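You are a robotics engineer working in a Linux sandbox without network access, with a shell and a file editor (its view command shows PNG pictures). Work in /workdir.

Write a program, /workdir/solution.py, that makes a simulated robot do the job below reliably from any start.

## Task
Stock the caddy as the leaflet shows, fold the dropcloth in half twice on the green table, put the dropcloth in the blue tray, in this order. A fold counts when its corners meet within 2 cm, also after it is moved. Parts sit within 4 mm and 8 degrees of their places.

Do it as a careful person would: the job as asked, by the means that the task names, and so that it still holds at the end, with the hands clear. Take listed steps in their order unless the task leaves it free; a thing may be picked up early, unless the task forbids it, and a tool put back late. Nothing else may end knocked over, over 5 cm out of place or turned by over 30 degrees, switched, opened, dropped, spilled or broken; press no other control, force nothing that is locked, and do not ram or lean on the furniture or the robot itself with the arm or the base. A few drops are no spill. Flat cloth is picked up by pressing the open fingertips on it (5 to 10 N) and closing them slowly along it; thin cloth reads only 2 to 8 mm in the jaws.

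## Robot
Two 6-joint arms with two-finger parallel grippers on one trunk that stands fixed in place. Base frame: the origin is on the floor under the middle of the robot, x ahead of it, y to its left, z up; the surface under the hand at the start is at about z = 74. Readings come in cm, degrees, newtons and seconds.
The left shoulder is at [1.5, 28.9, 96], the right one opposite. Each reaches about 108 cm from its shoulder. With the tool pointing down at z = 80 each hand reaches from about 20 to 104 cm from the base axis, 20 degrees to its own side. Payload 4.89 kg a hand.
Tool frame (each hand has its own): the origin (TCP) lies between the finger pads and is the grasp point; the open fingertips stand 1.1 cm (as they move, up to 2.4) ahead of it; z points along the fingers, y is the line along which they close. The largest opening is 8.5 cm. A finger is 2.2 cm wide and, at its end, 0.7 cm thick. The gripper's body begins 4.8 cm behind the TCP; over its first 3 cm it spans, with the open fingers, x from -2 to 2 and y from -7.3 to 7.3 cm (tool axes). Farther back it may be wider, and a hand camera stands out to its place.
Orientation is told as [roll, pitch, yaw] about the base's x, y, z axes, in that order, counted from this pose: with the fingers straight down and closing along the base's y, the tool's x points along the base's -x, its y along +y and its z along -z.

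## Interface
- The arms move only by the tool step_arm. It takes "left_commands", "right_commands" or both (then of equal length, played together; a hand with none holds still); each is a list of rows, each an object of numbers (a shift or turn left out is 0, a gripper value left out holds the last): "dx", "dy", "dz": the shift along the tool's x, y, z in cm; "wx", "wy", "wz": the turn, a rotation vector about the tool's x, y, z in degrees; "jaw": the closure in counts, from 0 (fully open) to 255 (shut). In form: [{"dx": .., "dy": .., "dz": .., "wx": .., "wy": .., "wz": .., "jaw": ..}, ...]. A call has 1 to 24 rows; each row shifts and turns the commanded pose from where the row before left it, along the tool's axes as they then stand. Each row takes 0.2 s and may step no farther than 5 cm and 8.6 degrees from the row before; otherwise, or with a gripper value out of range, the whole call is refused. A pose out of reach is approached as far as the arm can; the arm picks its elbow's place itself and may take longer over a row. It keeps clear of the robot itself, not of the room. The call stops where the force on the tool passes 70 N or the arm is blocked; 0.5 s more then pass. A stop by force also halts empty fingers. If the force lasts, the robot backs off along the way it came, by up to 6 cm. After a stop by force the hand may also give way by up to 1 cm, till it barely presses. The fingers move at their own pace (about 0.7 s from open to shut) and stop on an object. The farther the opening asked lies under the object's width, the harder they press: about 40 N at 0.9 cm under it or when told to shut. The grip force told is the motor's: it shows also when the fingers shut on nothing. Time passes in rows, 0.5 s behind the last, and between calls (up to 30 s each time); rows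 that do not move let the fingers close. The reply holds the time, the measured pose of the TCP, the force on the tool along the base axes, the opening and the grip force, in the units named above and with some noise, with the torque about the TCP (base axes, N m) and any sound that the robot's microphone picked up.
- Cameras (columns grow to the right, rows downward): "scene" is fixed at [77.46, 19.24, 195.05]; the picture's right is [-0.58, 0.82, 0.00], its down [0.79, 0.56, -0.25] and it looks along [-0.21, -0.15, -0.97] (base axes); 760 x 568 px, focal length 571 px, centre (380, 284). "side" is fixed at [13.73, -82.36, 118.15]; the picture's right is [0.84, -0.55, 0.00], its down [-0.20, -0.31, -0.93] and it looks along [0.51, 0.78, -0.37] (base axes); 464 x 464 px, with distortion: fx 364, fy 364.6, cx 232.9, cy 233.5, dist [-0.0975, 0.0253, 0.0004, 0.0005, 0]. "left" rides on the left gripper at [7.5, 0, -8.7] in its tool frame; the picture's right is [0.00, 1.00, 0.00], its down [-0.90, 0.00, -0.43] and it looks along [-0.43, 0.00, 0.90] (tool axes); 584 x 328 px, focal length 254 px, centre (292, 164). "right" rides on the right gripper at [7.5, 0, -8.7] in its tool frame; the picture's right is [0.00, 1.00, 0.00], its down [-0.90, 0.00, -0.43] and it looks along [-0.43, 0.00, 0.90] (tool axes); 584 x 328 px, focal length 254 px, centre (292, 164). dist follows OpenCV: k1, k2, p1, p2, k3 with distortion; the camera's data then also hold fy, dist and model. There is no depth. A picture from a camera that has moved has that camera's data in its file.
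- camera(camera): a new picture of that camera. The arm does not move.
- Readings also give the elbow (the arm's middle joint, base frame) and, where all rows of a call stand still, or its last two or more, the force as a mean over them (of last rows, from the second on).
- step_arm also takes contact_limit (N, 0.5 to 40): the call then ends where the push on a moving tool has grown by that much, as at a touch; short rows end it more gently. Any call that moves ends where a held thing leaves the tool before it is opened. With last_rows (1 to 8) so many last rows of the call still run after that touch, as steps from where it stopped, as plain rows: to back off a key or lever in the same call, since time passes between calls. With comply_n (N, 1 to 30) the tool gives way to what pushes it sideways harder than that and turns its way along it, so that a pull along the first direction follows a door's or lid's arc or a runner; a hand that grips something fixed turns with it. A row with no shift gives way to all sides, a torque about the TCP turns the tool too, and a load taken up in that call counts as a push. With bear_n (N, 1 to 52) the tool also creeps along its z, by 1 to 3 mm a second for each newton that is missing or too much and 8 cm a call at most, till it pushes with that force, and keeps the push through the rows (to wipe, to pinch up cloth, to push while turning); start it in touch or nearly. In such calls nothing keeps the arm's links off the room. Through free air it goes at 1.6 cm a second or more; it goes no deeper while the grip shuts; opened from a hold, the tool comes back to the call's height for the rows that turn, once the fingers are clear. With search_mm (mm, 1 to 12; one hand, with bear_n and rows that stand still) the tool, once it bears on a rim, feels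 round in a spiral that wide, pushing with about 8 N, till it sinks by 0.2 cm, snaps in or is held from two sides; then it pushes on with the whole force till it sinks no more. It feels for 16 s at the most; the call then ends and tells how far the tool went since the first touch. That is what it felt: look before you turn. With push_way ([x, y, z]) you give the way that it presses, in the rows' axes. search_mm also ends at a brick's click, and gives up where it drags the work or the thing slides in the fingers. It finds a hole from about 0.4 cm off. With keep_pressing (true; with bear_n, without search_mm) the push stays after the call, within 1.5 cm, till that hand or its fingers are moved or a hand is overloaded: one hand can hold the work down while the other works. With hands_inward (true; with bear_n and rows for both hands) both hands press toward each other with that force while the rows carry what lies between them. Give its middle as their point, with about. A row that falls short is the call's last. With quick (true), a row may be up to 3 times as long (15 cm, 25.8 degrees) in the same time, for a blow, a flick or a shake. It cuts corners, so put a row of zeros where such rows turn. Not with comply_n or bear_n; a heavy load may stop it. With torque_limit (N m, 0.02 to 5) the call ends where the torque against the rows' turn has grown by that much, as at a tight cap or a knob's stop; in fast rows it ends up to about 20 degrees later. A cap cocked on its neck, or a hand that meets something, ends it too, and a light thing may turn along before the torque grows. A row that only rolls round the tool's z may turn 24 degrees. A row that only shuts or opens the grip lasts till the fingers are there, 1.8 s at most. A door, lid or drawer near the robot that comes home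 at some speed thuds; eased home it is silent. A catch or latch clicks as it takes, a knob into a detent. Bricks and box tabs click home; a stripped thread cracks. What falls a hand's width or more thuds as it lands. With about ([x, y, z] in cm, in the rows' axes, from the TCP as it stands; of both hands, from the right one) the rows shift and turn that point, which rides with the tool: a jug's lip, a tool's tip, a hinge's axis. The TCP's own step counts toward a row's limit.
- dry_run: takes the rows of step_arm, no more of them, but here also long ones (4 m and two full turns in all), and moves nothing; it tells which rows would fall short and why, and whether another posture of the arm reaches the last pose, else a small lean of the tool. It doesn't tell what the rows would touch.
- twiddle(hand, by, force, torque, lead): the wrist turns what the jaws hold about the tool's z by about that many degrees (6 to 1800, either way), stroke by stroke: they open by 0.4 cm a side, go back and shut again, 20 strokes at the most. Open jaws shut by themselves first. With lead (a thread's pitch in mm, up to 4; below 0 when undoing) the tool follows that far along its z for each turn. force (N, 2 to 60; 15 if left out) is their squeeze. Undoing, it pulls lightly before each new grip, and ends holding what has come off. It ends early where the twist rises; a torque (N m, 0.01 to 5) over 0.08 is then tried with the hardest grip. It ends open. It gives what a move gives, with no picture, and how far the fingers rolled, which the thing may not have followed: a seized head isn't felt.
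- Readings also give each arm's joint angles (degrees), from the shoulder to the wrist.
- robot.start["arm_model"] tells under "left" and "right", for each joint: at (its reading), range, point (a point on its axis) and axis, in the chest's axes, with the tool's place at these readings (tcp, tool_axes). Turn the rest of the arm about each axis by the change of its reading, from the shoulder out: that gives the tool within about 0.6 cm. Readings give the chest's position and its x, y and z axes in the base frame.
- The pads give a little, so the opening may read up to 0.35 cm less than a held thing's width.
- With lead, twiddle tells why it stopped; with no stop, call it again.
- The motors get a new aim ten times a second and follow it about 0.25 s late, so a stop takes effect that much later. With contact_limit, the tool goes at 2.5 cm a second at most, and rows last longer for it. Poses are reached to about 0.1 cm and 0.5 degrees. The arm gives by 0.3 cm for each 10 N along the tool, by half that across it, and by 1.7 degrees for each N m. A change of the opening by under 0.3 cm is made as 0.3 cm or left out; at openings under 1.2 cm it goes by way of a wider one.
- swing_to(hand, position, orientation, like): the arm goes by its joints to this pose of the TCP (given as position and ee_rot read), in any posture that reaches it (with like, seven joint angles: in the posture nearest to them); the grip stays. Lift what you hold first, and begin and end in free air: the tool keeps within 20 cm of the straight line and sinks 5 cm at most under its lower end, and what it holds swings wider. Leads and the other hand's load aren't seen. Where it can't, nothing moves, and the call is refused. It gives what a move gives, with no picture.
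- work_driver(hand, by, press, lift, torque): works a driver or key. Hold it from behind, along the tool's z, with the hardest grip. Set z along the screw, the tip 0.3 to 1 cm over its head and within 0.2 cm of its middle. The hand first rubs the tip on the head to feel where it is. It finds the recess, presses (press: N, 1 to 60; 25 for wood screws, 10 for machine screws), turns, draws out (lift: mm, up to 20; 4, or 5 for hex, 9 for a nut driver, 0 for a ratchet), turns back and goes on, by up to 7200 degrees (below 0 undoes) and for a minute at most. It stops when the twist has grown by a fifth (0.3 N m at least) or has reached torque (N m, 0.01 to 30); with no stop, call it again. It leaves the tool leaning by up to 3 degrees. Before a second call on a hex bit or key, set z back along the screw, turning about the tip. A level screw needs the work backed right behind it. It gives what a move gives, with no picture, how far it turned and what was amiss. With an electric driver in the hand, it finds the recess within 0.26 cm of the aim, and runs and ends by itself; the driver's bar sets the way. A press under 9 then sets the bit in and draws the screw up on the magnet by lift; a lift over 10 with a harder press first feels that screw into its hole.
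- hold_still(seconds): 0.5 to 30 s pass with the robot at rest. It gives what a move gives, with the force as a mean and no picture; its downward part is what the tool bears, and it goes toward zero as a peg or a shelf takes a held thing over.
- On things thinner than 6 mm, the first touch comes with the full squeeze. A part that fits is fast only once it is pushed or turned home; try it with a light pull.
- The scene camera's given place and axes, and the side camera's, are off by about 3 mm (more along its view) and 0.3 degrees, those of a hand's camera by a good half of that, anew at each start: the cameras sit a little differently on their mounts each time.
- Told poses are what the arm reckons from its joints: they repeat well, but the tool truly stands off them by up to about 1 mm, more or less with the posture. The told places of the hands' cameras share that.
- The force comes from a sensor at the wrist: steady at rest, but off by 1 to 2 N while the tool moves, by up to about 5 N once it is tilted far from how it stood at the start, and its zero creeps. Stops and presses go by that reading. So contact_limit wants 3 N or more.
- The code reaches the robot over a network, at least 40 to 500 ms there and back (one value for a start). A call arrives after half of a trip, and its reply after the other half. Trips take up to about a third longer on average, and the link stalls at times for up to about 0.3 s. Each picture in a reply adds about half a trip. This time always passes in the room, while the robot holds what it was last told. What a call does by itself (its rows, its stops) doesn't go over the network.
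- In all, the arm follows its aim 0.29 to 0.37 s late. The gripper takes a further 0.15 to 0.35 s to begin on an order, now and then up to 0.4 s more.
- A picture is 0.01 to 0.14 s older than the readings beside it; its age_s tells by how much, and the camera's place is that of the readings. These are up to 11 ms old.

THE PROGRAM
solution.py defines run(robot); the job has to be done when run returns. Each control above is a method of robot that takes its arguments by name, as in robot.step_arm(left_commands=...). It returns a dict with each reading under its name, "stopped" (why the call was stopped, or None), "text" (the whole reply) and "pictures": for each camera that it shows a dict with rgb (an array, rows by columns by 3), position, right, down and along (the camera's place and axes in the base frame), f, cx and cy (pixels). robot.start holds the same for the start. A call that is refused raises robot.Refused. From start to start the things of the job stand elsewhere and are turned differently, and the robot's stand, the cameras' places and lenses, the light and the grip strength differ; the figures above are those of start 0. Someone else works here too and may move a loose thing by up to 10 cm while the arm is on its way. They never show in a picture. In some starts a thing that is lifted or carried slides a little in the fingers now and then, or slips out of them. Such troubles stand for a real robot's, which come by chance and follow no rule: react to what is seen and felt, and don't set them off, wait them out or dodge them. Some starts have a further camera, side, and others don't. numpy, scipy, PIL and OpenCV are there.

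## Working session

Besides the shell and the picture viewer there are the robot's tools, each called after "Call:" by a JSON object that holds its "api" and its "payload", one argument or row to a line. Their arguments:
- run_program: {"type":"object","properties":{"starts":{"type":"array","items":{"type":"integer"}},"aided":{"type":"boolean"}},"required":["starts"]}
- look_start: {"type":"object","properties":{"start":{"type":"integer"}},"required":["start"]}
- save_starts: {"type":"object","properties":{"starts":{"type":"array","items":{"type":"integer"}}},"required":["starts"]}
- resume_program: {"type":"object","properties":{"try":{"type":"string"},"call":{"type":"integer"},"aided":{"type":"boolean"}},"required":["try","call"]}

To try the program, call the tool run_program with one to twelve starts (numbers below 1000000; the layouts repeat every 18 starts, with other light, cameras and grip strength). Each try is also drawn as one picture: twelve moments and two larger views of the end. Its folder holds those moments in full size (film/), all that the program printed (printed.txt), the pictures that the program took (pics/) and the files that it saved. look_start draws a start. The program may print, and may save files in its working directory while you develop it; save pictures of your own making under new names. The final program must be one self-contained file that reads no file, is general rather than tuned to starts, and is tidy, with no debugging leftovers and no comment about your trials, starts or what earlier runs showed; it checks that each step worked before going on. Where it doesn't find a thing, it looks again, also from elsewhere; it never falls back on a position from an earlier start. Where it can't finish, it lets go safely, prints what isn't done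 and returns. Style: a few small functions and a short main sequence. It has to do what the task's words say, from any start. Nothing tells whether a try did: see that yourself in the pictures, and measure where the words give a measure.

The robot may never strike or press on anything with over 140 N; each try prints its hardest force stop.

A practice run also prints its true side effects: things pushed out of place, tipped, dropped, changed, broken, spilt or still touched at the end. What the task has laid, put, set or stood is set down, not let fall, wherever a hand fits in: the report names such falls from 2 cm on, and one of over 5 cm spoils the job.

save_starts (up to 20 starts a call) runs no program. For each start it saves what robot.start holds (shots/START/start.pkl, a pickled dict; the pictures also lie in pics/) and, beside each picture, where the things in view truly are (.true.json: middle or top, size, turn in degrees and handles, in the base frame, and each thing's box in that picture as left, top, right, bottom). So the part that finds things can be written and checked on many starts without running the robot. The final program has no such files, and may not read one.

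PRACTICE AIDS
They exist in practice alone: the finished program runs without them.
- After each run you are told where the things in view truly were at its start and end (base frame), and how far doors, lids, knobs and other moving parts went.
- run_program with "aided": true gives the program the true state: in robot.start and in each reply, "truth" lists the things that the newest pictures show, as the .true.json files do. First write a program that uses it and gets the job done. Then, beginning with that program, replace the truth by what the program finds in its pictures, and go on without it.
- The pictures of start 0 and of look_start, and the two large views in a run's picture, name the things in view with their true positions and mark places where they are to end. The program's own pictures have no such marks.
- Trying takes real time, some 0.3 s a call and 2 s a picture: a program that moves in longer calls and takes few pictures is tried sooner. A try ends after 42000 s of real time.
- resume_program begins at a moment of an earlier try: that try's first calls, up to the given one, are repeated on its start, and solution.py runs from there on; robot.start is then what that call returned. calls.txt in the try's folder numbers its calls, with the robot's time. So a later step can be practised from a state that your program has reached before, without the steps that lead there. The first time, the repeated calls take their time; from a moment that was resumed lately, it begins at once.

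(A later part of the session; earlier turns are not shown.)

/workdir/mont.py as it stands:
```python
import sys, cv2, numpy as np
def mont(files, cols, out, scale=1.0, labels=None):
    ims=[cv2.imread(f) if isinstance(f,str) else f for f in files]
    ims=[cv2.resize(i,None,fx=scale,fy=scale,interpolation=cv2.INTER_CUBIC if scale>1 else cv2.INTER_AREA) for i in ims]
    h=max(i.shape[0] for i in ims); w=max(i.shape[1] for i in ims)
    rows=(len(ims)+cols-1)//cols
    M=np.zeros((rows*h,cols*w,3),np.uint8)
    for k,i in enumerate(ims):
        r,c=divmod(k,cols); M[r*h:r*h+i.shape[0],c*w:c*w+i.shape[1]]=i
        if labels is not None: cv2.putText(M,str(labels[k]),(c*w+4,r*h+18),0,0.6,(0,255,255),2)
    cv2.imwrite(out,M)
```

```bash
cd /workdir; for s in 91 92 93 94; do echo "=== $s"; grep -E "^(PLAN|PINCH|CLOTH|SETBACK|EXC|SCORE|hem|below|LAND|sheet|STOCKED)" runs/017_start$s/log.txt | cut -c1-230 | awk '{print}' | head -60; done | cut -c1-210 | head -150
```

```text
=== 91
STOCKED (True True True True True True True True True)
CLOTH seen ((56.70 23.70 74.10) (67.20 9.80 77.10) (59.60 19.90 81.20) (57.90 36.10 74.10)) 0.17 82.80 sides [17.68 13.29 17.77 12.46] diag [ 8.56 28.06]
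sheet 287.14 True (([67.18  9.92] 1.02) ([67.89 33.05] 0.71) ([58.57 11.55] 0.94)) False
PLAN trailing_plans ([58.89 32.1 ]) 53.23 0.00 (None None) ([ 45.1    4.93 134.47]) ([93.97 34.94 91.5 ])
PINCH ((l [58.89 32.1 ] [ 0.93 -0.37] 0.39 21.50))
CLOTH hung ((48.90 5.20 105.00) (52.10 3.20 83.40) (48.10 10.50 94.60) (42.70 7.50 130.60)) 0.11 134.40 sides [21.93 13.95 36.53 26.44] diag [11.7  48.32]
CLOTH seen ((79.20 20.10 74.20) (63.10 13.10 74.10) (67.60 25.80 74.10) (91.70 37.40 87.40)) 0.37 91.30 sides [17.56 13.47 29.87 25.1 ] diag [12.93 39.82]
sheet 853.73 False (([63.12 11.38] 0.80)) False
PLAN spreading_plans ([94.1  34.93] [65.87 14.49]) 54.04 38.96 (None None) ([ 36.12  37.41 117.47] [ 36.08  -1.55 117.47]) ([84.12 37.41 81.47] [84.08 -1.55 81.47])
PINCH ((r [65.87 14.49] [0.66 0.75] 0.00 17.80))
CLOTH seen ((79.40 20.10 74.20) (60.90 11.80 74.10) (66.00 26.20 74.10) (91.70 37.30 87.40)) 0.37 91.30 sides [20.28 15.28 30.99 24.93] diag [14.72 42.14]
sheet 804.42 False (([61.51 11.78] 0.57) ([85.7   9.44] 1.17)) False
PLAN spreading_plans ([94.1  34.93] [64.93 14.13]) 54.52 39.85 (None None) ([ 36.1   37.85 117.47] [ 36.1   -2.   117.47]) ([84.1  37.85 81.47] [84.1  -2.   81.47])
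PINCH ((r [64.93 14.13] [0.82 0.57] 0.28 20.90))
CLOTH hung ((44.20 16.00 100.60) (35.70 -2.90 113.20) (34.20 9.80 90.20) (33.40 35.80 113.40)) 0.24 117.30 sides [24.25 26.32 34.86 25.93] diag [15.7  38.77]
CLOTH seen ((78.70 17.40 74.10) (83.70 -2.70 77.10) (58.50 11.70 74.30) (82.10 38.20 76.40)) 0.44 80.30 sides [20.93 29.16 35.55 21.2 ] diag [20.99 40.94]
sheet 622.13 False (([58.24 11.4 ] 0.19)) False
PLAN spreading_plans ([84.23 -1.94] [62.33 12.13]) -57.49 27.47 (None None) ([ 39.05  11.19 126.47] [ 39.16  38.66 126.47]) ([92.9  10.5  81.37] [94.16 38.66 81.47])
PINCH ((l [62.33 12.13] [0.98 0.18] 0.20 18.80))
CLOTH hung ((37.20 11.70 75.90) (38.10 12.10 121.70) (39.50 40.50 122.70) (45.90 39.50 78.40)) 0.08 125.60 sides [45.81 28.45 44.77 29.24] diag [55.   51.83]
CLOTH seen ((49.80 10.50 74.20) (92.00 9.50 74.30) (94.30 40.80 78.20) (61.40 38.40 74.10)) 0.78 80.40 sides [42.21 31.63 33.24 30.22] diag [53.98 42.09]
sheet 1362.61 False (([49.85 10.46] 0.14) ([51.55 34.91] 0.97)) False
PLAN spreading_plans ([94.16 38.66] [52.98 13.19]) 58.22 49.67 (None None) ([ 36.11  42.76 117.47] [ 36.09  -6.91 117.47]) ([84.11 42.76 81.47] [84.09 -6.91 81.47])
PINCH ((r [52.98 13.19] [0.75 0.66] 0.25 21.40))
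CLOTH hung ((35.90 -7.30 113.20) (41.20 23.70 93.00) (37.10 44.10 113.50) (31.70 7.30 87.80)) 0.20 116.30 sides [37.38 29.21 45.21 29.6 ] diag [51.41 19.65]
CLOTH seen ((84.00 -7.00 77.30) (72.70 27.10 74.10) (91.20 43.30 77.60) (57.90 8.90 74.30)) 0.52 80.10 sides [36.07 24.84 47.99 30.71] diag [50.81 23.46]
sheet 737.91 False (([57.89  8.65] 0.12)) False
PLAN spreading_plans ([84.09 -6.91] [62.01  9.08]) -54.28 28.72 (None None) ([ 39.05  13.57 126.47] [ 39.15  42.28 126.47]) ([92.73 12.74 81.27] [94.15 42.28 81.47])
PINCH ((l [62.01  9.08] [0.99 0.11] 0.25 21.10))
CLOTH hung ((38.70 14.00 122.00) (40.40 15.40 78.50) (43.30 47.00 78.80) (39.20 42.80 122.30)) 0.10 125.60 sides [43.56 31.73 43.89 28.81] diag [54.56 51.68]
CLOTH seen ((89.70 11.90 74.40) (53.10 16.30 74.10) (53.40 49.00 74.10) (94.50 42.90 77.30)) 0.84 80.70 sides [36.86 32.7  41.67 31.5 ] diag [51.91 49.31]
sheet 1504.92 False (([53.88 49.44] 0.49) ([53.47 14.29] 0.82)) False
hem [53.88 49.44] [53.47 14.29] (42.38 42.52)
CLOTH seen ((89.70 11.90 74.40) (53.10 16.30 74.10) (53.40 49.00 74.10) (93.40 45.00 76.20)) 0.85 77.10 sides [36.86 32.7  40.25 33.35] diag [51.91 49.52]
sheet 1538.11 True (([97.62 44.99] 0.55) ([95.27 10.45] 0.52) ([53.75 49.22] 0.34) ([53.4  14.33] 0.87)) False
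hem [53.75 49.22] [53.4  14.33] (44.62 42.07)
PLAN first_fold_plans ([57.33 47.69] [57.01 15.79]) -89.42 31.90 ([61.1   2.43] [ 0. -1.]) ([ 76.3   -2.1  123.64] [ 45.15  -2.57 123.47]) ([77.05 22.43 92.47] [45.15 22.43 92.47])
PINCH ((l [57.33 47.69] [ 1.   -0.01] 0.25 21.70) (r [57.01 15.79] [ 1.   -0.01] 0.25 22.10))
CLOTH pinched ((85.80 10.50 74.40) (55.70 16.10 74.10) (56.60 49.20 74.80) (91.00 43.40 75.70)) 0.76 78.00 sides [30.62 33.12 34.9  33.33] diag [48.48 44.65]
CLOTH hung ((38.20 -2.10 79.80) (45.10 -2.60 118.30) (78.50 -1.30 121.00) (72.40 -5.50 76.40)) 0.08 123.30 sides [39.12 33.53 45.21 34.54] diag [57.64 50.09]
below left [78.55  2.43] (([71.49 -3.04] 1.93))
below right [43.65  2.43] (([41.24  0.88] 0.35))
CLOTH below ((38.50 1.90 71.90) (45.10 22.30 87.30) (78.80 23.60 88.90) (71.70 -2.90 74.20)) 0.55 91.80 sides [26.4  33.76 31.12 33.62] diag [48.83 38.91]
below left [78.55  2.43] ()
below right [43.65  2.43] (([41.24  0.86] 0.40))
CLOTH below ((38.60 1.90 71.50) (45.20 22.40 87.30) (78.60 23.50 89.00) (71.60 -3.10 74.20)) 0.55 91.80 sides [26.71 33.46 31.23 33.49] diag [48.71 38.97]
below left [78.55  2.43] ()
below right [43.65  2.43] (([41.24  0.95] 0.41))
CLOTH below ((38.80 2.10 71.30) (45.20 22.40 87.40) (78.70 23.50 89.00) (71.40 -3.20 74.30)) 0.55 91.90 sides [26.69 33.56 31.34 33.16] diag [48.61 38.9 ]
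SETBACK fold1 the lower corners do not lie flat
=== 92
STOCKED (True True True True True True True True True)
CLOTH seen ((37.40 23.80 74.10) (37.70 7.00 76.50) (43.60 22.10 81.90) (46.90 33.70 74.10)) 0.17 82.80 sides [16.97 17.09 14.36 13.72] diag [10.11 28.34]
sheet 281.20 True (([38.1   7.29] 0.96) ([46.68 33.44] 1.01) ([42.14 33.24] 1.15) ([49.98 16.12] 1.12) ([32.03 13.06] 1.03)) False
PLAN trailing_plans ([44.75 30.02]) 84.08 0.00 (None None) ([ 24.94   2.97 134.47]) ([73.94 34.96 91.47])
PINCH ((l [44.75 30.02] [ 0.63 -0.78] 0.35 40.70))
CLOTH hung ((28.20 2.20 103.60) (38.10 3.50 87.40) (21.80 10.40 94.50) (22.30 5.70 130.80)) 0.12 134.40 sides [19.03 19.07 36.61 28.05] diag [13.82 46.24]
CLOTH seen ((60.20 19.90 75.30) (59.80 13.70 74.10) (47.30 33.70 74.10) (71.30 37.60 87.80)) 0.28 91.40 sides [ 6.33 23.58 27.91 24.35] diag [18.93 29.85]
sheet 608.74 False (([58.29  6.95] 1.12)) False
PLAN spreading_plans ([73.94 34.96] [57.46 11.01]) 48.33 33.71 (None None) ([ 24.01  30.91 126.52] [ 31.23  -1.33 126.47]) ([62.98 41.32 81.47] [71.02  8.59 81.47])
PINCH ((r [57.46 11.01] [-0.2   0.98] 0.35 40.30))
CLOTH hung ((25.60 17.00 99.30) (31.80 -0.50 120.60) (26.90 7.90 95.20) (25.90 33.70 122.40)) 0.18 127.40 sides [28.26 27.2  37.5  28.51] diag [10.07 34.75]
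CLOTH seen ((51.90 22.60 74.10) (70.40 9.80 75.50) (47.80 13.30 74.30) (65.90 45.00 76.50)) 0.37 81.50 sides [22.54 22.9  36.57 26.52] diag [10.17 35.5 ]
sheet 527.95 False () False
PLAN spreading_plans ([70.75  8.64] [52.27 27.  ]) -38.30 27.52 (None None) ([ 28.05   4.84 126.47] [ 25.5   31.76 126.55]) ([80.44 11.15 81.52] [77.35 38.61 81.47])
PINCH ((l [52.27 27.  ] [ 0.9  -0.44] 0.45 4.70))
CLOTH hung ((19.30 31.40 121.10) (28.30 4.70 120.20) (19.40 32.20 114.80) (26.60 35.60 102.90)) 0.21 127.60 sides [28.19 29.4  14.32 20.05] diag [ 6.35 35.45]
CLOTH seen ((71.10 39.70 75.00) (78.80 11.00 74.10) (64.30 37.40 74.30) (64.70 37.70 74.40)) 0.31 81.90 sides [29.73 30.12  0.51  6.73] diag [ 7.21 30.2 ]
sheet 352.82 False (([65.1  42.87] 0.46)) False
SETBACK open there is no room to handle the cloth
CLOTH seen ((51.70 24.20 75.70) (45.60 3.30 74.60) (49.00 27.40 74.20) (40.40 22.40 74.90)) 0.20 82.00 sides [21.8  24.34  9.97 11.47] diag [ 4.45 19.8 ]
sheet 342.83 True (([45.36  3.51] 0.15) ([41.56 27.39] 0.55) ([59.83 21.04] 0.75) ([35.03 12.46] 0.93)) False
PLAN trailing_plans ([44.42 24.38]) 79.65 0.00 (None None) ([ 24.94   2.97 134.47]) ([73.94 34.96 91.47])
PINCH ((l [44.42 24.38] [ 0.69 -0.73] 1.01 36.10))
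CLOTH hung ((29.40 2.80 101.70) (30.80 2.80 110.20) (20.10 5.60 132.10) (25.60 -0.20 133.30)) 0.10 134.80 sides [ 8.61 24.53  8.08 31.97] diag [31.91 23.87]
CLOTH seen ((61.30 24.80 74.10) (65.40 26.60 74.10) (69.40 38.40 90.00) (74.60 31.80 90.70)) 0.21 92.10 sides [ 4.48 20.2   8.43 22.39] diag [22.44 19.68]
sheet 470.50 False (([62.21 14.67] 1.02)) False
PLAN spreading_plans ([73.94 34.96] [63.42 18.64]) 39.67 25.53 (None None) ([ 25.56  30.77 126.57] [ 27.92   5.82 126.47]) ([77.47 37.63 81.47] [80.32 12.13 81.57])
PINCH ((r [63.42 18.64] [0.29 0.96] 0.24 40.60))
CLOTH hung ((24.90 5.00 97.70) (29.30 11.40 111.30) (30.20 31.60 124.00) (21.10 8.00 84.20)) 0.14 127.10 sides [15.66 23.88 47.16 14.34] diag [37.78 28.52]
CLOTH seen ((60.60 7.60 74.10) (73.10 15.10 74.10) (79.50 44.10 76.10) (46.80 12.80 74.20)) 0.57 82.00 sides [14.58 29.77 45.31 14.75] diag [41.15 26.4 ]
sheet 877.62 False () False
PLAN spreading_plans ([80.53 12.28] [48.05 11.91]) -90.72 33.88 (None None) ([ 25.98   5.01 126.47] [ 26.95  38.75 126.66]) ([66.98  5.01 81.47] [67.02 38.9  81.47])
PINCH ((l [48.05 11.91] [0.95 0.3 ] 0.21 41.00))
CLOTH hung ((23.70 23.80 102.70) (26.30 -0.20 111.10) (28.80 5.70 92.50) (28.00 38.80 122.00)) 0.19 126.80 sides [25.56 19.67 44.35 24.82] diag [21.39 40.53]
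CLOTH seen ((51.60 25.10 74.10) (63.90 -1.30 74.20) (48.70 5.30 74.10) (69.70 38.60 77.40)) 0.43 80.40 sides [29.12 16.57 39.51 22.82] diag [20.01 40.45]
sheet 583.26 False (([46.82  5.36] 0.58)) False
PLAN spreading_plans ([67.17 38.74] [48.87  8.97]) 31.57 36.32 (None None) ([ 26.62  30.78 126.59] [ 26.    -5.2  126.47]) ([67.   31.11 81.47] [67.   -5.2  81.47])
PINCH ((r [48.87  8.97] [0.49 0.87] 0.28 40.90))
CLOTH hung ((24.60 7.30 110.70) (31.70 -8.00 98.80) (27.70 -6.20 122.80) (27.70 30.90 121.50)) 0.20 127.20 sides [20.64 24.4  37.12 26.14] diag [18.39 45.22]
CLOTH seen ((55.30 6.30 74.10) (52.80 -9.10 74.10) (68.70 -5.80 77.90) (67.40 30.40 74.40)) 0.31 82.50 sides [15.6  16.68 36.39 26.97] diag [18.45 42.11]
sheet 277.12 False (([53.16 -8.8 ] 0.75)) False
SETBACK open there is no room to handle the cloth
=== 93
STOCKED (True True True True True True True True True)
CLOTH seen ((39.80 13.10 74.10) (50.90 -0.10 77.10) (41.60 10.20 80.80) (40.60 24.30 74.10)) 0.15 83.90 sides [17.51 14.36 15.64 11.23] diag [ 7.52 26.65]
sheet 254.50 True (([37.77 21.75] 1.19) ([50.13 -0.27] 0.33) ([41.94  0.47] 0.73) ([41.56 23.31] 1.15)) False
PLAN trailing_plans ([41.59 20.13]) 56.82 0.00 (None None) ([ 30.09  -7.92 134.47]) ([79.09 24.98 91.47])
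PINCH ((l [41.59 20.13] [ 0.92 -0.39] 0.28 18.70))
CLOTH hung ((33.80 -10.60 103.70) (32.60 -10.10 82.50) (29.90 -3.20 94.80) (26.80 -7.60 127.00)) 0.12 134.20 sides [21.24 14.36 32.65 24.51] diag [12.21 44.95]
CLOTH seen ((64.30 15.60 74.50) (50.40 3.60 74.10) (56.30 15.00 74.10) (74.50 21.90 86.20)) 0.30 91.30 sides [18.37 12.84 22.92 16.75] diag [ 8.03 32.59]
sheet 631.05 False (([46.16  8.31] 0.97) ([51.41  2.31] 0.81)) False
PLAN spreading_plans ([79.09 24.98] [50.27  7.72]) 59.24 37.80 (None None) ([ 25.22  23.72 117.49] [ 25.05 -13.82 117.47]) ([69.04 23.98 81.47] [ 69.15 -13.82  81.47])
PINCH ((r [50.27  7.72] [ 0.99 -0.14] 0.28 39.90))
CLOTH hung ((30.30 21.20 87.00) (26.20 -14.50 107.20) (20.40 -12.70 107.50) (28.70 20.10 111.00)) 0.19 117.10 sides [41.22  6.08 34.01 24.08] diag [40.83 34.9 ]
CLOTH seen ((52.00 23.80 74.10) (65.70 -11.90 74.10) (58.20 -12.20 75.50) (73.60 19.30 74.10)) 0.49 80.90 sides [38.24  7.64 35.09 22.06] diag [36.56 32.18]
sheet 669.41 False () False
PLAN spreading_plans ([ 69.15 -13.82] [51.79 22.3 ]) -25.69 41.38 (None None) ([ 24.99 -15.61 117.47] [ 25.38  25.45 117.57]) ([ 69.09 -15.61  81.47] [69.1  25.77 81.47])
PINCH ((l [51.79 22.3 ] [ 0.52 -0.86] 0.40 11.30))
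CLOTH hung ((26.60 25.60 115.30) (21.90 -13.90 106.70) (20.60 -5.60 112.00) (27.60 24.10 90.10)) 0.27 118.40 sides [40.7   9.93 37.56 25.26] diag [31.94 41.86]
CLOTH seen ((70.70 26.00 79.10) (60.90 -13.10 74.90) (66.30 -3.60 74.40) (50.80 24.70 74.10)) 0.37 81.60 sides [40.53 10.94 32.27 20.56] diag [30.29 39.13]
sheet 317.11 False (([51.2  24.52] 0.08)) False
SETBACK open there is no room to handle the cloth
CLOTH seen ((62.20 4.70 78.30) (60.80 -10.00 75.50) (57.70 -2.20 74.40) (46.90 11.10 74.10)) 0.24 80.60 sides [15.03  8.47 17.14 17.11] diag [ 9.11 25.31]
sheet 393.59 True (([45.89  0.03] 0.79) ([ 61.   -10.94] 0.54) ([48.79 17.16] 1.18)) False
PLAN trailing_plans ([46.69 14.25]) 81.87 0.00 (None None) ([ 30.09  -7.92 134.47]) ([79.09 24.98 91.47])
PINCH ((l [46.69 14.25] [ 0.67 -0.74] 0.35 39.80))
CLOTH hung ((27.00 -4.40 109.50) (29.30 -17.20 88.30) (26.20 -7.30 96.20) (32.40 -11.20 128.40)) 0.11 133.90 sides [24.87 13.04 33.02 20.8 ] diag [13.64 40.66]
CLOTH seen ((67.30 24.70 76.30) (53.10 -2.20 74.10) (56.90 13.40 75.50) (80.20 20.20 85.50)) 0.29 90.80 sides [30.5  16.12 26.25 16.47] diag [15.38 36.96]
sheet 617.35 False (([52.91 -1.98] 1.05) ([61.41 27.66] 0.84)) False
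PLAN spreading_plans ([79.09 24.98] [54.55  1.83]) 46.57 37.92 (None None) ([ 25.31  23.78 117.51] [ 24.97 -13.88 117.47]) ([69.13 24.04 81.47] [ 69.06 -13.88  81.47])
PINCH ((r [54.55  1.83] [0.4  0.92] 0.25 40.40))
CLOTH hung ((34.40 21.60 92.50) (26.40 -14.30 113.70) (26.60 -1.30 90.60) (21.40 21.80 111.60)) 0.23 117.10 sides [42.45 26.51 31.65 23.11] diag [24.27 36.51]
CLOTH seen ((56.60 17.80 74.10) (70.50 -14.30 77.70) (45.50 1.50 74.10) (67.00 20.00 75.60)) 0.42 80.70 sides [35.17 29.79 28.4  10.74] diag [19.72 34.54]
sheet 576.33 False (([45.21  1.14] 0.19) ([52.78 19.17] 0.77)) False
PLAN spreading_plans ([ 69.29 -13.85] [49.36  1.2 ]) -46.14 26.44 (None None) ([ 27.94  -7.25 126.47] [ 24.83  18.98 126.47]) ([77.66 -1.15 81.47] [74.53 25.11 81.47])
PINCH ((l [49.36  1.2 ] [1.   0.02] 0.25 40.00))
CLOTH hung ((31.00 -3.60 78.80) (28.30 -8.60 122.90) (24.90 19.40 123.80) (30.20 20.80 78.90)) 0.11 125.80 sides [44.46 28.22 45.23 24.41] diag [50.9  52.95]
CLOTH seen ((37.30 -4.20 74.10) (76.40 -3.60 75.90) (74.60 25.60 78.80) (36.00 20.20 74.10)) 0.74 80.50 sides [39.15 29.4  39.26 24.43] diag [47.97 46.92]
sheet 1230.79 False (([37.35 -7.52] 0.19)) False
PLAN spreading_plans ([74.56 25.02] [39.31 -3.86]) 50.60 46.87 (None None) ([ 25.56  28.14 117.52] [ 24.97 -18.36 117.47]) ([69.12 28.52 81.47] [ 69.06 -18.36  81.47])
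PINCH ((r [39.31 -3.86] [0.47 0.88] 0.20 39.70))
CLOTH hung ((24.50 -19.30 113.00) (28.00 19.80 91.70) (25.20 29.10 114.90) (26.00 -7.00 90.50)) 0.15 116.60 sides [44.66 25.15 43.58 25.69] diag [48.44 26.9 ]
CLOTH seen ((68.00 -18.90 77.10) (51.60 18.90 74.20) (69.40 27.20 77.00) (47.50 -6.60 74.10)) 0.49 80.20 sides [41.31 19.84 40.38 24.09] diag [46.12 25.83]
sheet 681.84 False (([51.45 18.68] 0.85) ([46.6  -8.21] 1.03)) False
PLAN spreading_plans ([ 69.06 -18.36] [50.37 -6.47]) -43.87 23.71 (None None) ([ 30.38 -12.38 126.47] [ 24.77  10.66 126.47]) ([81.9   0.46 81.47] [76.29 23.5  81.47])
PINCH ((l [50.37 -6.47] [0.91 0.42] 0.25 37.90))
CLOTH hung ((28.90 -11.70 122.50) (31.60 -14.40 78.40) (27.40 16.20 79.40) (24.90 12.20 123.00)) 0.10 126.00 sides [44.26 30.9  43.85 24.24] diag [51.36 52.36]
CLOTH seen ((80.60 1.20 74.50) (43.40 -14.40 74.10) (34.40 19.40 74.10) (76.40 25.20 77.70)) 0.82 80.80 sides [40.34 34.98 42.55 24.57] diag [49.66 51.67]
sheet 1319.89 False (([34.79 19.49] 0.12) ([ 43.21 -14.74] 0.35)) False
hem [34.79 19.49] [ 43.21 -14.74] (40.87 26.09)
=== 94
STOCKED (True True True True True True True True True)
CLOTH seen ((50.10 16.30 74.10) (51.80 0.80 74.10) (51.40 13.90 81.20) (55.10 27.30 74.10)) 0.15 82.60 sides [15.59 14.91 15.61 12.08] diag [ 7.61 26.7 ]
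sheet 252.77 True (([52.79  0.58] 0.45)) False
PLAN trailing_plans ([59.85 19.15]) 1.04 0.00 (None None) ([ 29.97   0.04 134.47]) ([78.97 30.04 91.47])
PINCH ((l [59.85 19.15] [-0.86 -0.51] 0.32 43.20))
CLOTH hung ((30.60 5.00 94.90) (33.00 -7.00 95.90) (28.10 -4.90 119.00) (35.10 0.30 112.80)) 0.11 134.80 sides [12.28 23.71 10.7  19.05] diag [26.17 18.53]
CLOTH seen ((54.00 19.60 74.10) (60.80 7.70 74.10) (83.60 28.20 74.50) (74.40 26.30 74.10)) 0.22 91.70 sides [13.71 30.66  9.4  21.47] diag [30.83 23.04]
```

```bash
cd /workdir && cat t32.py t34.py dv.py ds.py
```

```text
exec(open('dv.py').read())
import sys,re
LAY=pickle.load(open('layouts.pkl','rb'))
def states(s,run):
    b=bench_at(*LAY[s%18][0][:2]); out=[]; cur=[]
    log=open(f'runs/{run}_start{s}/log.txt').read().split('\n')
    files={int(re.search(r'snap(\d+)',f).group(1)):f for f in glob.glob(f'runs/{run}_start{s}/snap*.pkl')}
    for l in log:
        if l.startswith('  snap') and 'look_down' in l: cur.append(int(l.split()[1]))
        elif l.startswith('tray'): cur=[]
        elif l.startswith('sheet'): out.append([cur,[],'']); cur=[]
        elif l.startswith('PLAN') and out:
            out[-1][1]=[vec(*map(float,m.split())) for m in re.findall(r'\[([^\]]*)\]',l[:l.index(')')])]; out[-1][2]=l.split()[1][:7]
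    return b,[([pickle.load(open(files[k],'rb')) for k in ks],m,n) for ks,m,n in out]
if __name__=='__main__':
    rows=[]; lo,hi=map(int,sys.argv[2].split('-')); cell=float(sys.argv[3])
    for s in map(int,sys.argv[4:]):
        b,St=states(s,sys.argv[1]); ims=[]
        for ds,marks,name in St[lo:hi]:
            pics=[P(d) for d in ds]; sh=see_cloth(pics,b); c=[t for d in ds for t in thing(d,'dropcloth')]
            ims.append(show_sheet(pics,b,sh,c[0]['own_corners'] if c else None,half=(30,32),cell=cell,marks=marks)); cv2.putText(ims[-1],f'{s} {name}',(4,30),0,0.45,(255,255,255))
        ims+=[ims[0]*0]*(hi-lo-len(ims)); rows.append(np.hstack(ims))
    cv2.imwrite('v/a.png',np.vstack(rows))
exec(open('dv.py').read())
import sys,re
ims=[]
for a in sys.argv[3:]:
    s,ns=a.split(':')
    for n in ns.split(','):
        f=glob.glob(f'runs/{sys.argv[1]}_start{s}/snap{int(n):03d}*.pkl')[0]; d=pickle.load(open(f,'rb')); im=bgr(d); p=P(d)
        im=cv2.resize(im[:,92:492],None,fx=1.1,fy=1.1,interpolation=cv2.INTER_CUBIC)
        for t in thing(d,'dropcloth'):
            for q in t['own_corners']:
                u,v=p.pixels(np.array([q]))[0]; cv2.circle(im,(int((u-92)*1.1),int(v*1.1)),4,(255,0,255),1)
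        cv2.putText(im,'%s %s %s %s w%.2f'%(s,n,d['tag'],d['hand'][0],d['w']),(4,14),0,0.5,(255,255,255)); ims.append(im)
n=int(sys.argv[2])
while len(ims)%n: ims.append(ims[0]*0)
cv2.imwrite('v/a.png',np.vstack([np.hstack(ims[i:i+n]) for i in range(0,len(ims),n)]))
import glob
def note(*a): pass
for f in sorted(glob.glob('/workdir/src/p[1-8]*.py')): exec(compile(open(f).read(),f,'exec'))
from ds import *
from mont import mont
import time
np.set_printoptions(precision=2,suppress=True,linewidth=200)
def P(d,err=None): return Picture(d['pic'],Pose(*d['tcp']),d['w']).correct(d.get('err',np.zeros(6)) if err is None else err)
def draw(pic,edges,solids=(),gain=1,s=2,col=(0,0,255),im=None):
    if im is None: im=cv2.resize((np.clip(pic.rgb[:,:,::-1]*gain/255,0,1)**0.7*255).astype(np.uint8),None,fx=s,fy=s,interpolation=cv2.INTER_CUBIC)
    for u,v in pic.pixels(edges[pic.shows(edges[:,0],solids),0]): cv2.circle(im,(int(u*s*16-8),int(v*s*16-8)),10,col,-1,cv2.LINE_AA,4)
    return im
def bench_at(cx,cy): return Bench(vec(cx,cy,0),vec(cx-13.4,cy-19.9),vec(cx+35.8,cy+3),[])
def show_sheet(pics,bench,sheet=None,c=None,half=(30,36),cell=0.15,marks=()):
    grid=level_grid(bench.corner+(30,62),half,TABLE+0.2,cell)
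    acc=np.zeros(grid.shape); n=np.zeros(grid.shape[:2])
    for p in pics:
        s=p.shows(grid); acc+=p.colours(grid)*s[...,None]; n+=s
    im=np.ascontiguousarray((acc/np.maximum(n,1)[...,None]).astype(np.uint8)[:,:,::-1])
    px=lambda xy:tuple(int(v) for v in ((xy[:2]-grid[0,0,:2])/cell)[::-1])
    if sheet:
        for q in sheet.outline[::3]: cv2.circle(im,px(q),0,(0,0,255))
        for t in sheet.tips: cv2.line(im,px(t.xy),px(t.xy+3*t.inward),(255,0,0),1); cv2.putText(im,'%d'%(t.quality*100),px(t.xy-2*t.inward),0,0.4,(0,255,255))
        cv2.putText(im,'%d %s'%(sheet.area,sheet.whole),(4,14),0,0.45,(255,255,255))
    if c is not None:
        for k,q in enumerate(c): cv2.circle(im,px(vec(*q)),3,(255,0,255),1)
    for q in marks: cv2.circle(im,px(vec(*q)),6,(0,255,0),2)
    return im
import pickle,glob,numpy as np,cv2
def snaps(start,tag='',run='007'):
    out=[]
    for f in sorted(glob.glob(f'runs/{run}_start{start}/snap*_{tag}*.pkl')):
        d=pickle.load(open(f,'rb')); d['file']=f; p=d['pic']
        d['pic']={k:(np.array(v,float) if isinstance(v,(list,tuple)) else v) for k,v in p.items()}; out.append(d)
    return out
def bgr(d): return np.ascontiguousarray(d['pic']['rgb'][:,:,::-1])
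def thing(d,n): return [t for t in d['truth'] if t['name'].startswith(n)]
```

```bash
cd /workdir && python3 t32.py 017 0-7 0.27 91 92 93 94 95 96 && cp v/a.png v/a1.png && python3 t32.py 017 0-7 0.27 97 98 101 103 105 107 && cp v/a.png v/a2.png
```

```text
(no output)
```

View /workdir/v/a1.png

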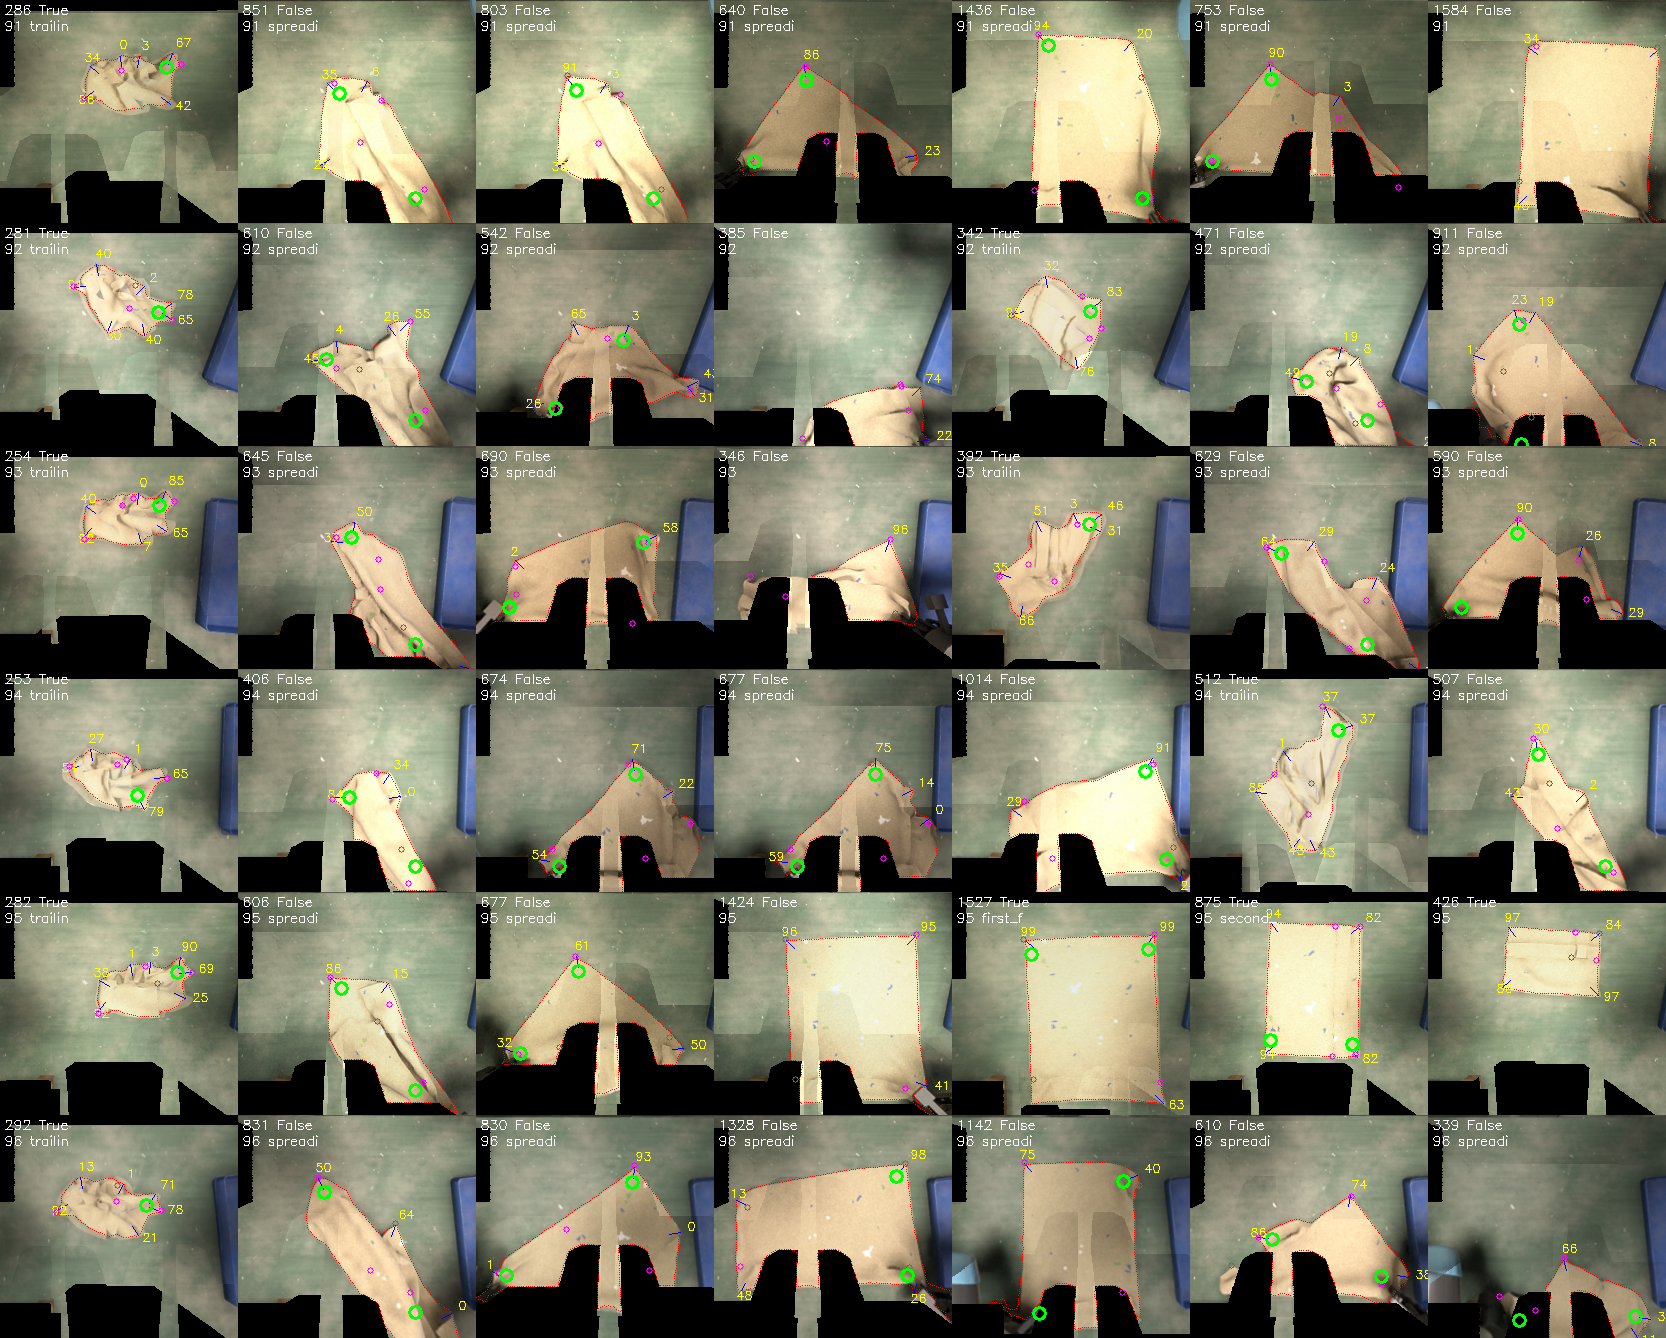

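View /workdir/v/a2.png

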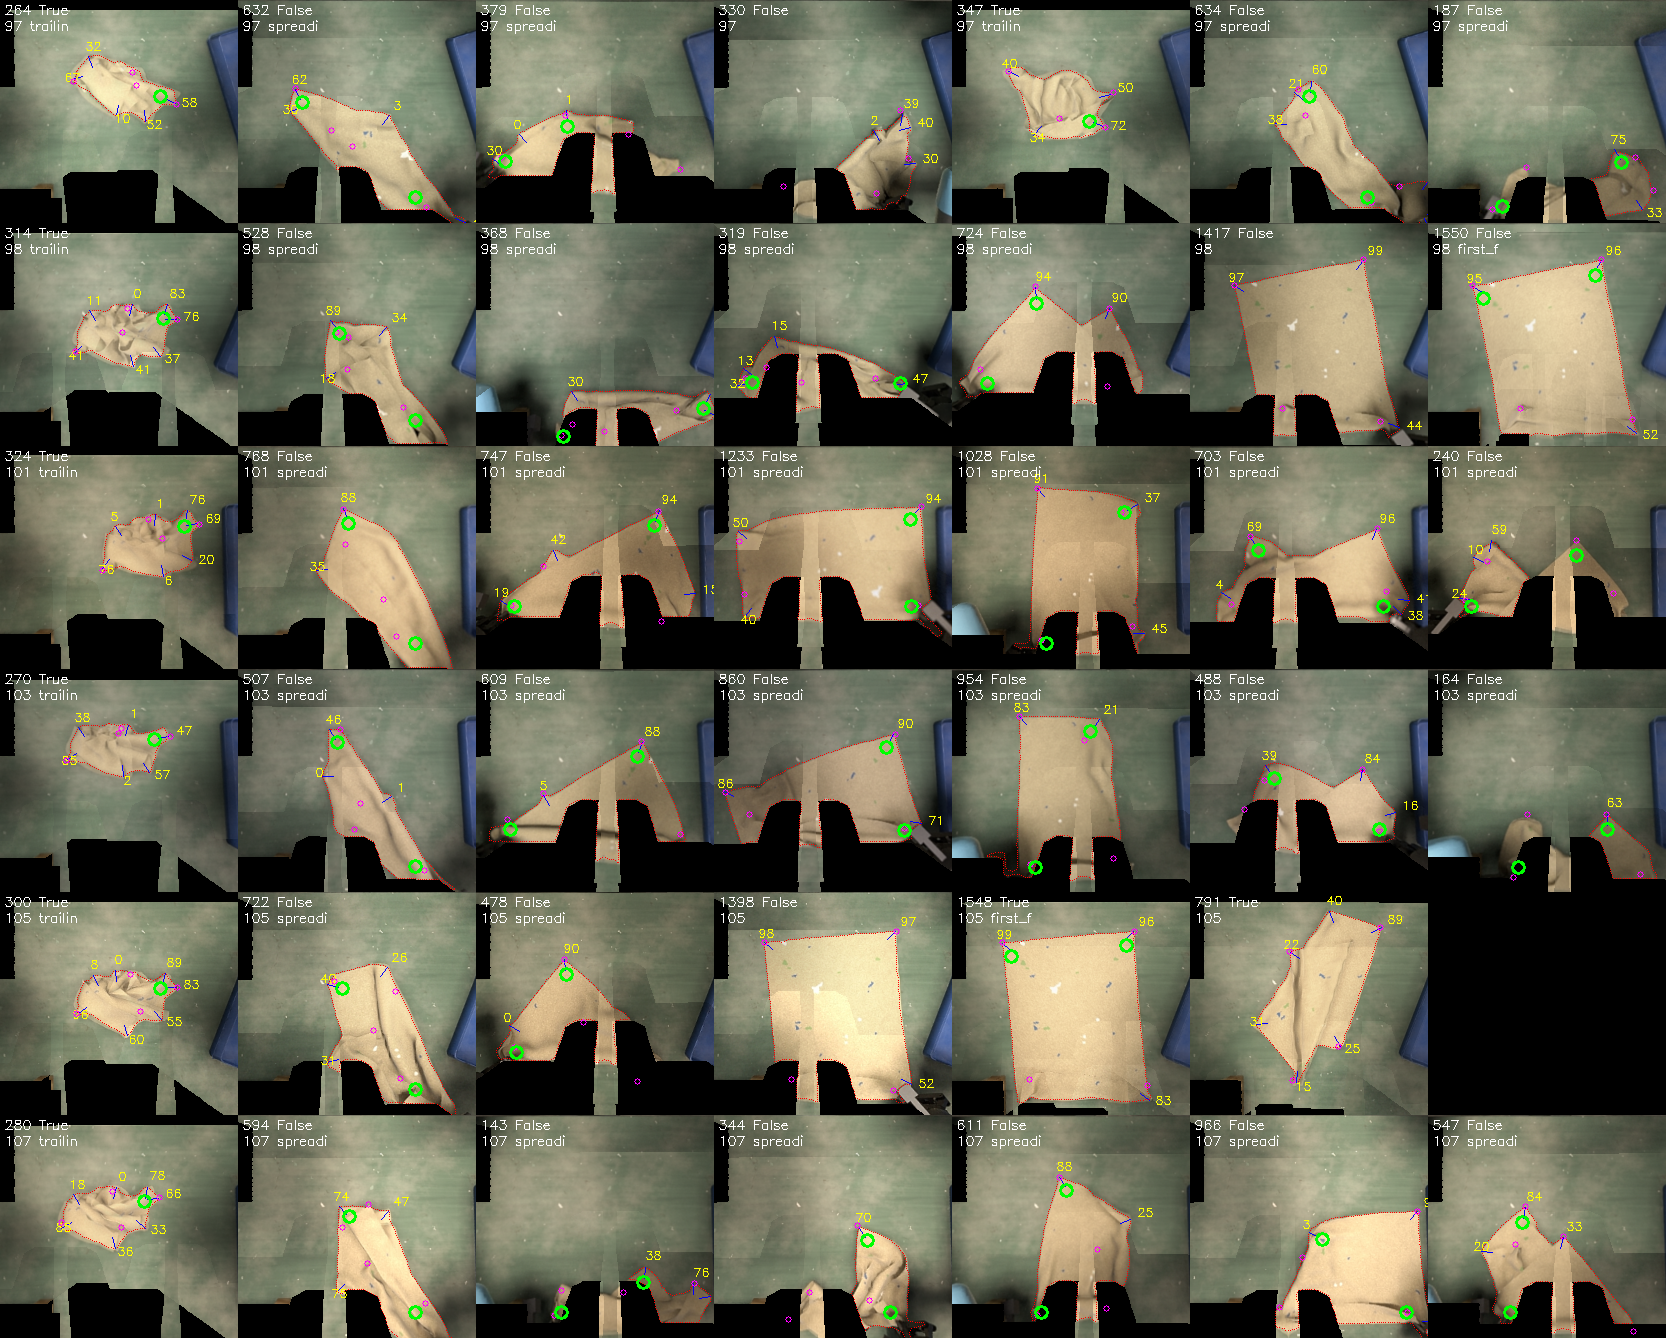

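```bash
cd /workdir && for s in 95 98 105; do echo "=== $s"; awk '/^PLAN first_fold/{f=1} f' runs/017_start$s/log.txt | grep -E "^(V |PLAN|PINCH|CLOTH|SETBACK|EXC|SCORE|below|LAND|RELEASE|rect|  snap)" | sed -E 's/ sides.*//; s/([0-9]\.[0-9])[0-9]/\1/g; s/  +/ /g' | awk '/^ snap/{printf "[%s%s]",$2,$4; next} {print}' | cut -c1-200; grep "^V " runs/017_start$s/log.txt | head -1; done
```

```text
=== 95
PLAN first_fold_plans ([41.1 25.2] [42.4 -6.3]) 87.6 31.6 ([52. 12.4] [0. 1.]) ([ 36.1 17.4 123.4] [ 67.1 16.7 123.5]) ([36.1 -7.5 92.4] [67.8 -7.5 92.4])
[63l][64r]PINCH ((l [41.1 25.2] [1. 0.0] 0.2 44.4) (r [42.4 -6.3] [1. 0.0] 0.2 4.8))
[65l][66r]CLOTH pinched ((41.9 -8.4 75.0) (74.5 -6.2 74.3) (75.7 28.5 74.2) (40.4 26.8 74.9)) 0.7 78.4
[67l][68r]CLOTH hung ((70.0 15.6 121.0) (70.0 17.4 76.1) (35.3 18.8 75.1) (34.6 16.7 119.2)) 0.0 123.4
[69l]below left [34.6 12.4] (([35.0 18.3] 0.1))
[70r]below right [69.3 12.4] (([69.7 17.7] 0.3))
CLOTH below ((69.9 -8.5 88.4) (69.6 16.2 75.7) (34.9 17.9 74.1) (34.6 -8.3 88.2)) 0.5 91.7
LAND [52.4 18.0] [0.0 1. ] 34.6
RELEASE ((l [36.5 12.8] 1.2 0.2) (r [68.1 12.2] 1.2 0.2))
[71l][72r]CLOTH held ((70.1 10.5 74.4) (69.6 16.7 75.6) (35.0 18.2 74.3) (35.0 11.1 74.4)) 0.5 76.8
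[73l]CLOTH opened ((70.0 10.5 74.4) (69.6 16.7 75.8) (34.9 18.2 74.1) (35.0 11.5 75.0)) 0.5 75.8
[74l][75r]CLOTH stroked ((70.0 10.5 74.4) (69.6 16.7 75.8) (34.9 18.2 74.1) (35.0 11.5 75.0)) 0.5 75.8
[76l][77r]CLOTH seen ((70.0 10.5 74.4) (69.6 16.7 75.8) (34.9 18.2 74.1) (35.0 11.5 75.0)) 0.5 75.8
CLOTH F1 ((70.0 10.5 74.4) (69.6 16.7 75.8) (34.9 18.2 74.1) (35.0 11.5 75.0)) 0.5 75.8
SCORE F1 pairs [6.3 6.3 6.7 6.7] all 35.9
rectangle [[33.8 -6.3]
PLAN second_fold_plans ([66.6 15.9] [65.7 -6.0]) 0 22.0 ([36.8 5.7] [-1. 0.0]) ([60.8 16.1 84.4] [59.9 -5.8 84.4]) ([49.8 16.4 84.9] [48.9 -5.5 84.9])
[78l][79r]PINCH ((l [66.6 15.9] [-1. 0.0] 0.2 43.9) (r [65.7 -6.0] [-1. 0.0] 0.2 44.2))
[80l][81r]CLOTH pinched ((69.0 10.2 75.1) (67.5 17.3 74.7) (36.7 18.3 74.1) (36.7 11.5 74.9)) 0.4 78.3
[82l][83r]CLOTH hung ((62.8 10.0 81.3) (61.7 17.5 80.3) (36.7 18.3 74.1) (36.7 11.5 74.9)) 0.3 83.9
[84l]below left [37.4 18.2] (([36.7 18.4] 0.2))
[85r]below right [36.3 -6.7] (([35.4 -6.8] 0.1))
CLOTH below ((51.9 10.2 81.9) (50.7 17.7 80.8) (36.7 18.3 74.1) (36.7 11.5 74.9)) 0.2 84.4
LAND [36.0 5.8] [-1. 0.0] 25.0
RELEASE ((l [42.3 16.5 ] 1.6 0.2) (r [40.8 -5.4] 1.6 0.2))
[86l][87r]CLOTH held ((44.4 10.3 75.9) (43.9 17.8 74.6) (36.7 18.3 74.1) (36.6 11.7 75.0)) 0.2 77.5
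[88l]CLOTH opened ((43.3 10.8 76.6) (44.0 17.7 75.0) (36.8 18.4 74.1) (36.6 11.8 75.0)) 0.2 76.9
[89l][90r]CLOTH stroked ((43.3 10.8 76.6) (44.0 17.7 75.0) (36.8 18.4 74.1) (36.6 11.8 75.0)) 0.2 76.9
[91l][92r]CLOTH seen ((43.3 10.8 76.6) (44.0 17.7 75.0) (36.8 18.4 74.1) (36.6 11.8 75.0)) 0.2 76.9
CLOTH F2 ((43.3 10.8 76.6) (44.0 17.7 75.0) (36.8 18.4 74.1) (36.6 11.8 75.0)) 0.2 76.9
SCORE F2 pairs [6.9 7.1 6.6 6.6] all 10.3
V 5 {'force': 8, 'force2': 8, 'force3': 10, 'w1': 4.6, 'w2': 4.6, 'w3': 4.6, 'depth': 3.6, 'inset': 1.5, 'tilt': 35, 'land': 1.8, 'wr': 3.5, 'sweep': 5, 'rise': 4, 'short': 5.5, 'pics': 0}
[93l][94r]CLOTH seen ((43.3 10.8 76.6) (44.0 17.7 75.0) (36.8 18.4 74.1) (36.6 11.8 75.0)) 0.2 76.9
V 4 {'force': 8, 'force2': 8, 'force3': 10, 'w1': 5.0, 'w2': 5.0, 'w3': 5.0, 'depth': 3.6, 'inset': 1.5, 'tilt': 0, 'land': 1.2, 'wr': 6.5, 'sweep': 2, 'rise': 6, 'short': 5.5, 'pics': 0}
=== 98
PLAN first_fold_plans ([49.7 22.4] [55.9 -8.0]) 78.6 31.0 ([55.9 17.4] [0. 1.]) ([ 40.4 22.4 123.4] [ 70.4 21.4 123.4]) ([40.4 -2.5 92.4] [71.5 -2.5 92.4])
[74l][75r]PINCH ((l [49.7 22.4] [0.9 0.2 ] 0.2 25.5) (r [55.9 -8.0] [0.9 0.2 ] 0.2 26.0))
[76l][77r]CLOTH pinched ((55.5 -10.3 74.6) (83.8 1.5 74.2) (87.3 31.9 74.1) (48.5 24.7 74.7)) 0.7 78.2
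[78l][79r]CLOTH hung ((73.5 21.3 120.7) (73.2 23.4 76.6) (40.2 24.9 75.6) (38.1 21.5 119.5)) 0.0 123.4
[80l]below left [38.3 17.4] (([38.3 23.0] 0.2))
[81r]below right [73.6 17.4] (([73.5 22.2] 0.1))
CLOTH below ((73.3 -3.3 88.4) (73.4 21.9 75.0) (38.7 22.9 74.1) (38.0 -3.4 88.4)) 0.5 91.8
LAND [55.9 22.6] [0.0 1. ] 35.2
RELEASE ((l [40.2 17.5 ] 1.2 0.2) (r [71.3 16.8 ] 1.2 0.2))
[82l][83r]CLOTH held ((73.0 15.2 74.4) (73.2 22.4 75.0) (38.9 23.4 74.1) (37.9 16.0 74.4)) 0.5 77.0
[84l]CLOTH opened ((73.0 15.7 75.0) (73.2 22.4 75.1) (38.9 23.4 74.1) (37.9 16.0 74.7)) 0.5 75.2
[85l][86r]CLOTH stroked ((73.0 15.7 75.0) (73.2 22.4 75.1) (38.9 23.4 74.1) (37.9 16.0 74.7)) 0.5 75.2
[87l][88r][89l][90r][91l][92r]CLOTH seen ((73.0 15.7 75.0) (73.2 22.4 75.1) (38.9 23.4 74.1) (37.9 16.0 74.7)) 0.5 75.2
CLOTH F1 ((73.0 15.7 75.0) (73.2 22.4 75.1) (38.9 23.4 74.1) (37.9 16.0 74.7)) 0.5 75.2
SCORE F1 pairs [6.7 6.7 7.4 7.4] all 35.8
V 7 {'force': 8, 'force2': 8, 'force3': 10, 'w1': 5.0, 'w2': 5.0, 'w3': 5.0, 'depth': 3.6, 'inset': 2.1, 'tilt': 0, 'land': 1.2, 'wr': 6.5, 'sweep': 2, 'rise': 6, 'short': 5.5, 'pics': 0}
=== 105
PLAN first_fold_plans ([40.0 9.3] [ 42.8 -21.8]) 84.8 31.3 ([51.9 2.4] [0. 1.]) ([ 36.2 7.4 123.4] [ 67.1 7.0 123.6]) ([ 36.2 -17.5 92.4] [ 67.6 -17.5 92.4])
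[62l][63r]PINCH ((l [40.0 9.3] [1. 0.0] 0.3 4.0) (r [ 42.8 -21.8] [1. 0.0] 0.2 3.7))
[64l][65r]CLOTH pinched ((42.6 -23.9 74.5) (74.3 -17.4 74.2) (76.0 14.8 74.2) (39.0 11.5 74.6)) 0.7 78.0
[66l][67r]CLOTH hung ((69.9 7.0 119.6) (67.3 9.8 76.4) (34.8 8.3 74.9) (34.2 6.7 119.1)) 0.0 123.1
[68l]below left [34.1 2.4] (([34.3 7.9] 0.1))
[69r]below right [69.7 2.4] (([67.7 8.3] 0.4))
CLOTH below ((69.5 -18.5 88.2) (66.3 7.1 76.2) (34.2 7.7 74.1) (34.4 -18.1 88.1)) 0.5 91.6
[70l]below left [34.1 2.4] (([34.3 9.7 ] 0.1))
[71r]below right [69.7 2.4] (([66.6 9.7] 0.6))
CLOTH below ((69.5 -18.6 88.2) (66.2 8.6 75.7) (34.3 9.5 74.1) (34.2 -18.2 88.3)) 0.5 91.8
[72l]below left [34.1 2.4] (([34.6 8.7] 0.3))
[73r]below right [69.7 2.4] (([66.5 9.5] 0.6))
CLOTH below ((69.6 -18.6 88.2) (66.3 8.8 75.3) (34.7 8.5 74.1) (34.2 -18.3 88.3)) 0.5 91.8
SETBACK fold1 the lower corners do not lie flat
RELEASE ((l [43.2 -8.0] 6.0 0.3) (r [74.6 -8.0] 6.0 0.2))
V 11 {'force': 8, 'force2': 8, 'force3': 10, 'w1': 5.0, 'w2': 5.0, 'w3': 5.0, 'depth': 3.6, 'inset': 2.1, 'tilt': 35, 'land': 1.8, 'wr': 3.5, 'sweep': 5, 'rise': 4, 'short': 5.5, 'pics': 0}
[74l][75r][76l][77r]CLOTH seen ((76.4 -10.2 74.1) (67.4 2.2 75.2) (35.2 13.6 74.1) (41.8 -11.0 74.4)) 0.4 77.8
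V 10 {'force': 8, 'force2': 8, 'force3': 10, 'w1': 5.4, 'w2': 5.4, 'w3': 5.4, 'depth': 3.6, 'inset': 2.1, 'tilt': 0, 'land': 1.2, 'wr': 6.5, 'sweep': 2, 'rise': 6, 'short': 5.5, 'pics': 0}
```

```bash
cd /workdir && python3 t34.py 017 4 95:63,65,67,71,73,74,75,72 98:74,76,78,82,84,85,86,83
```

```text
(no output)
```

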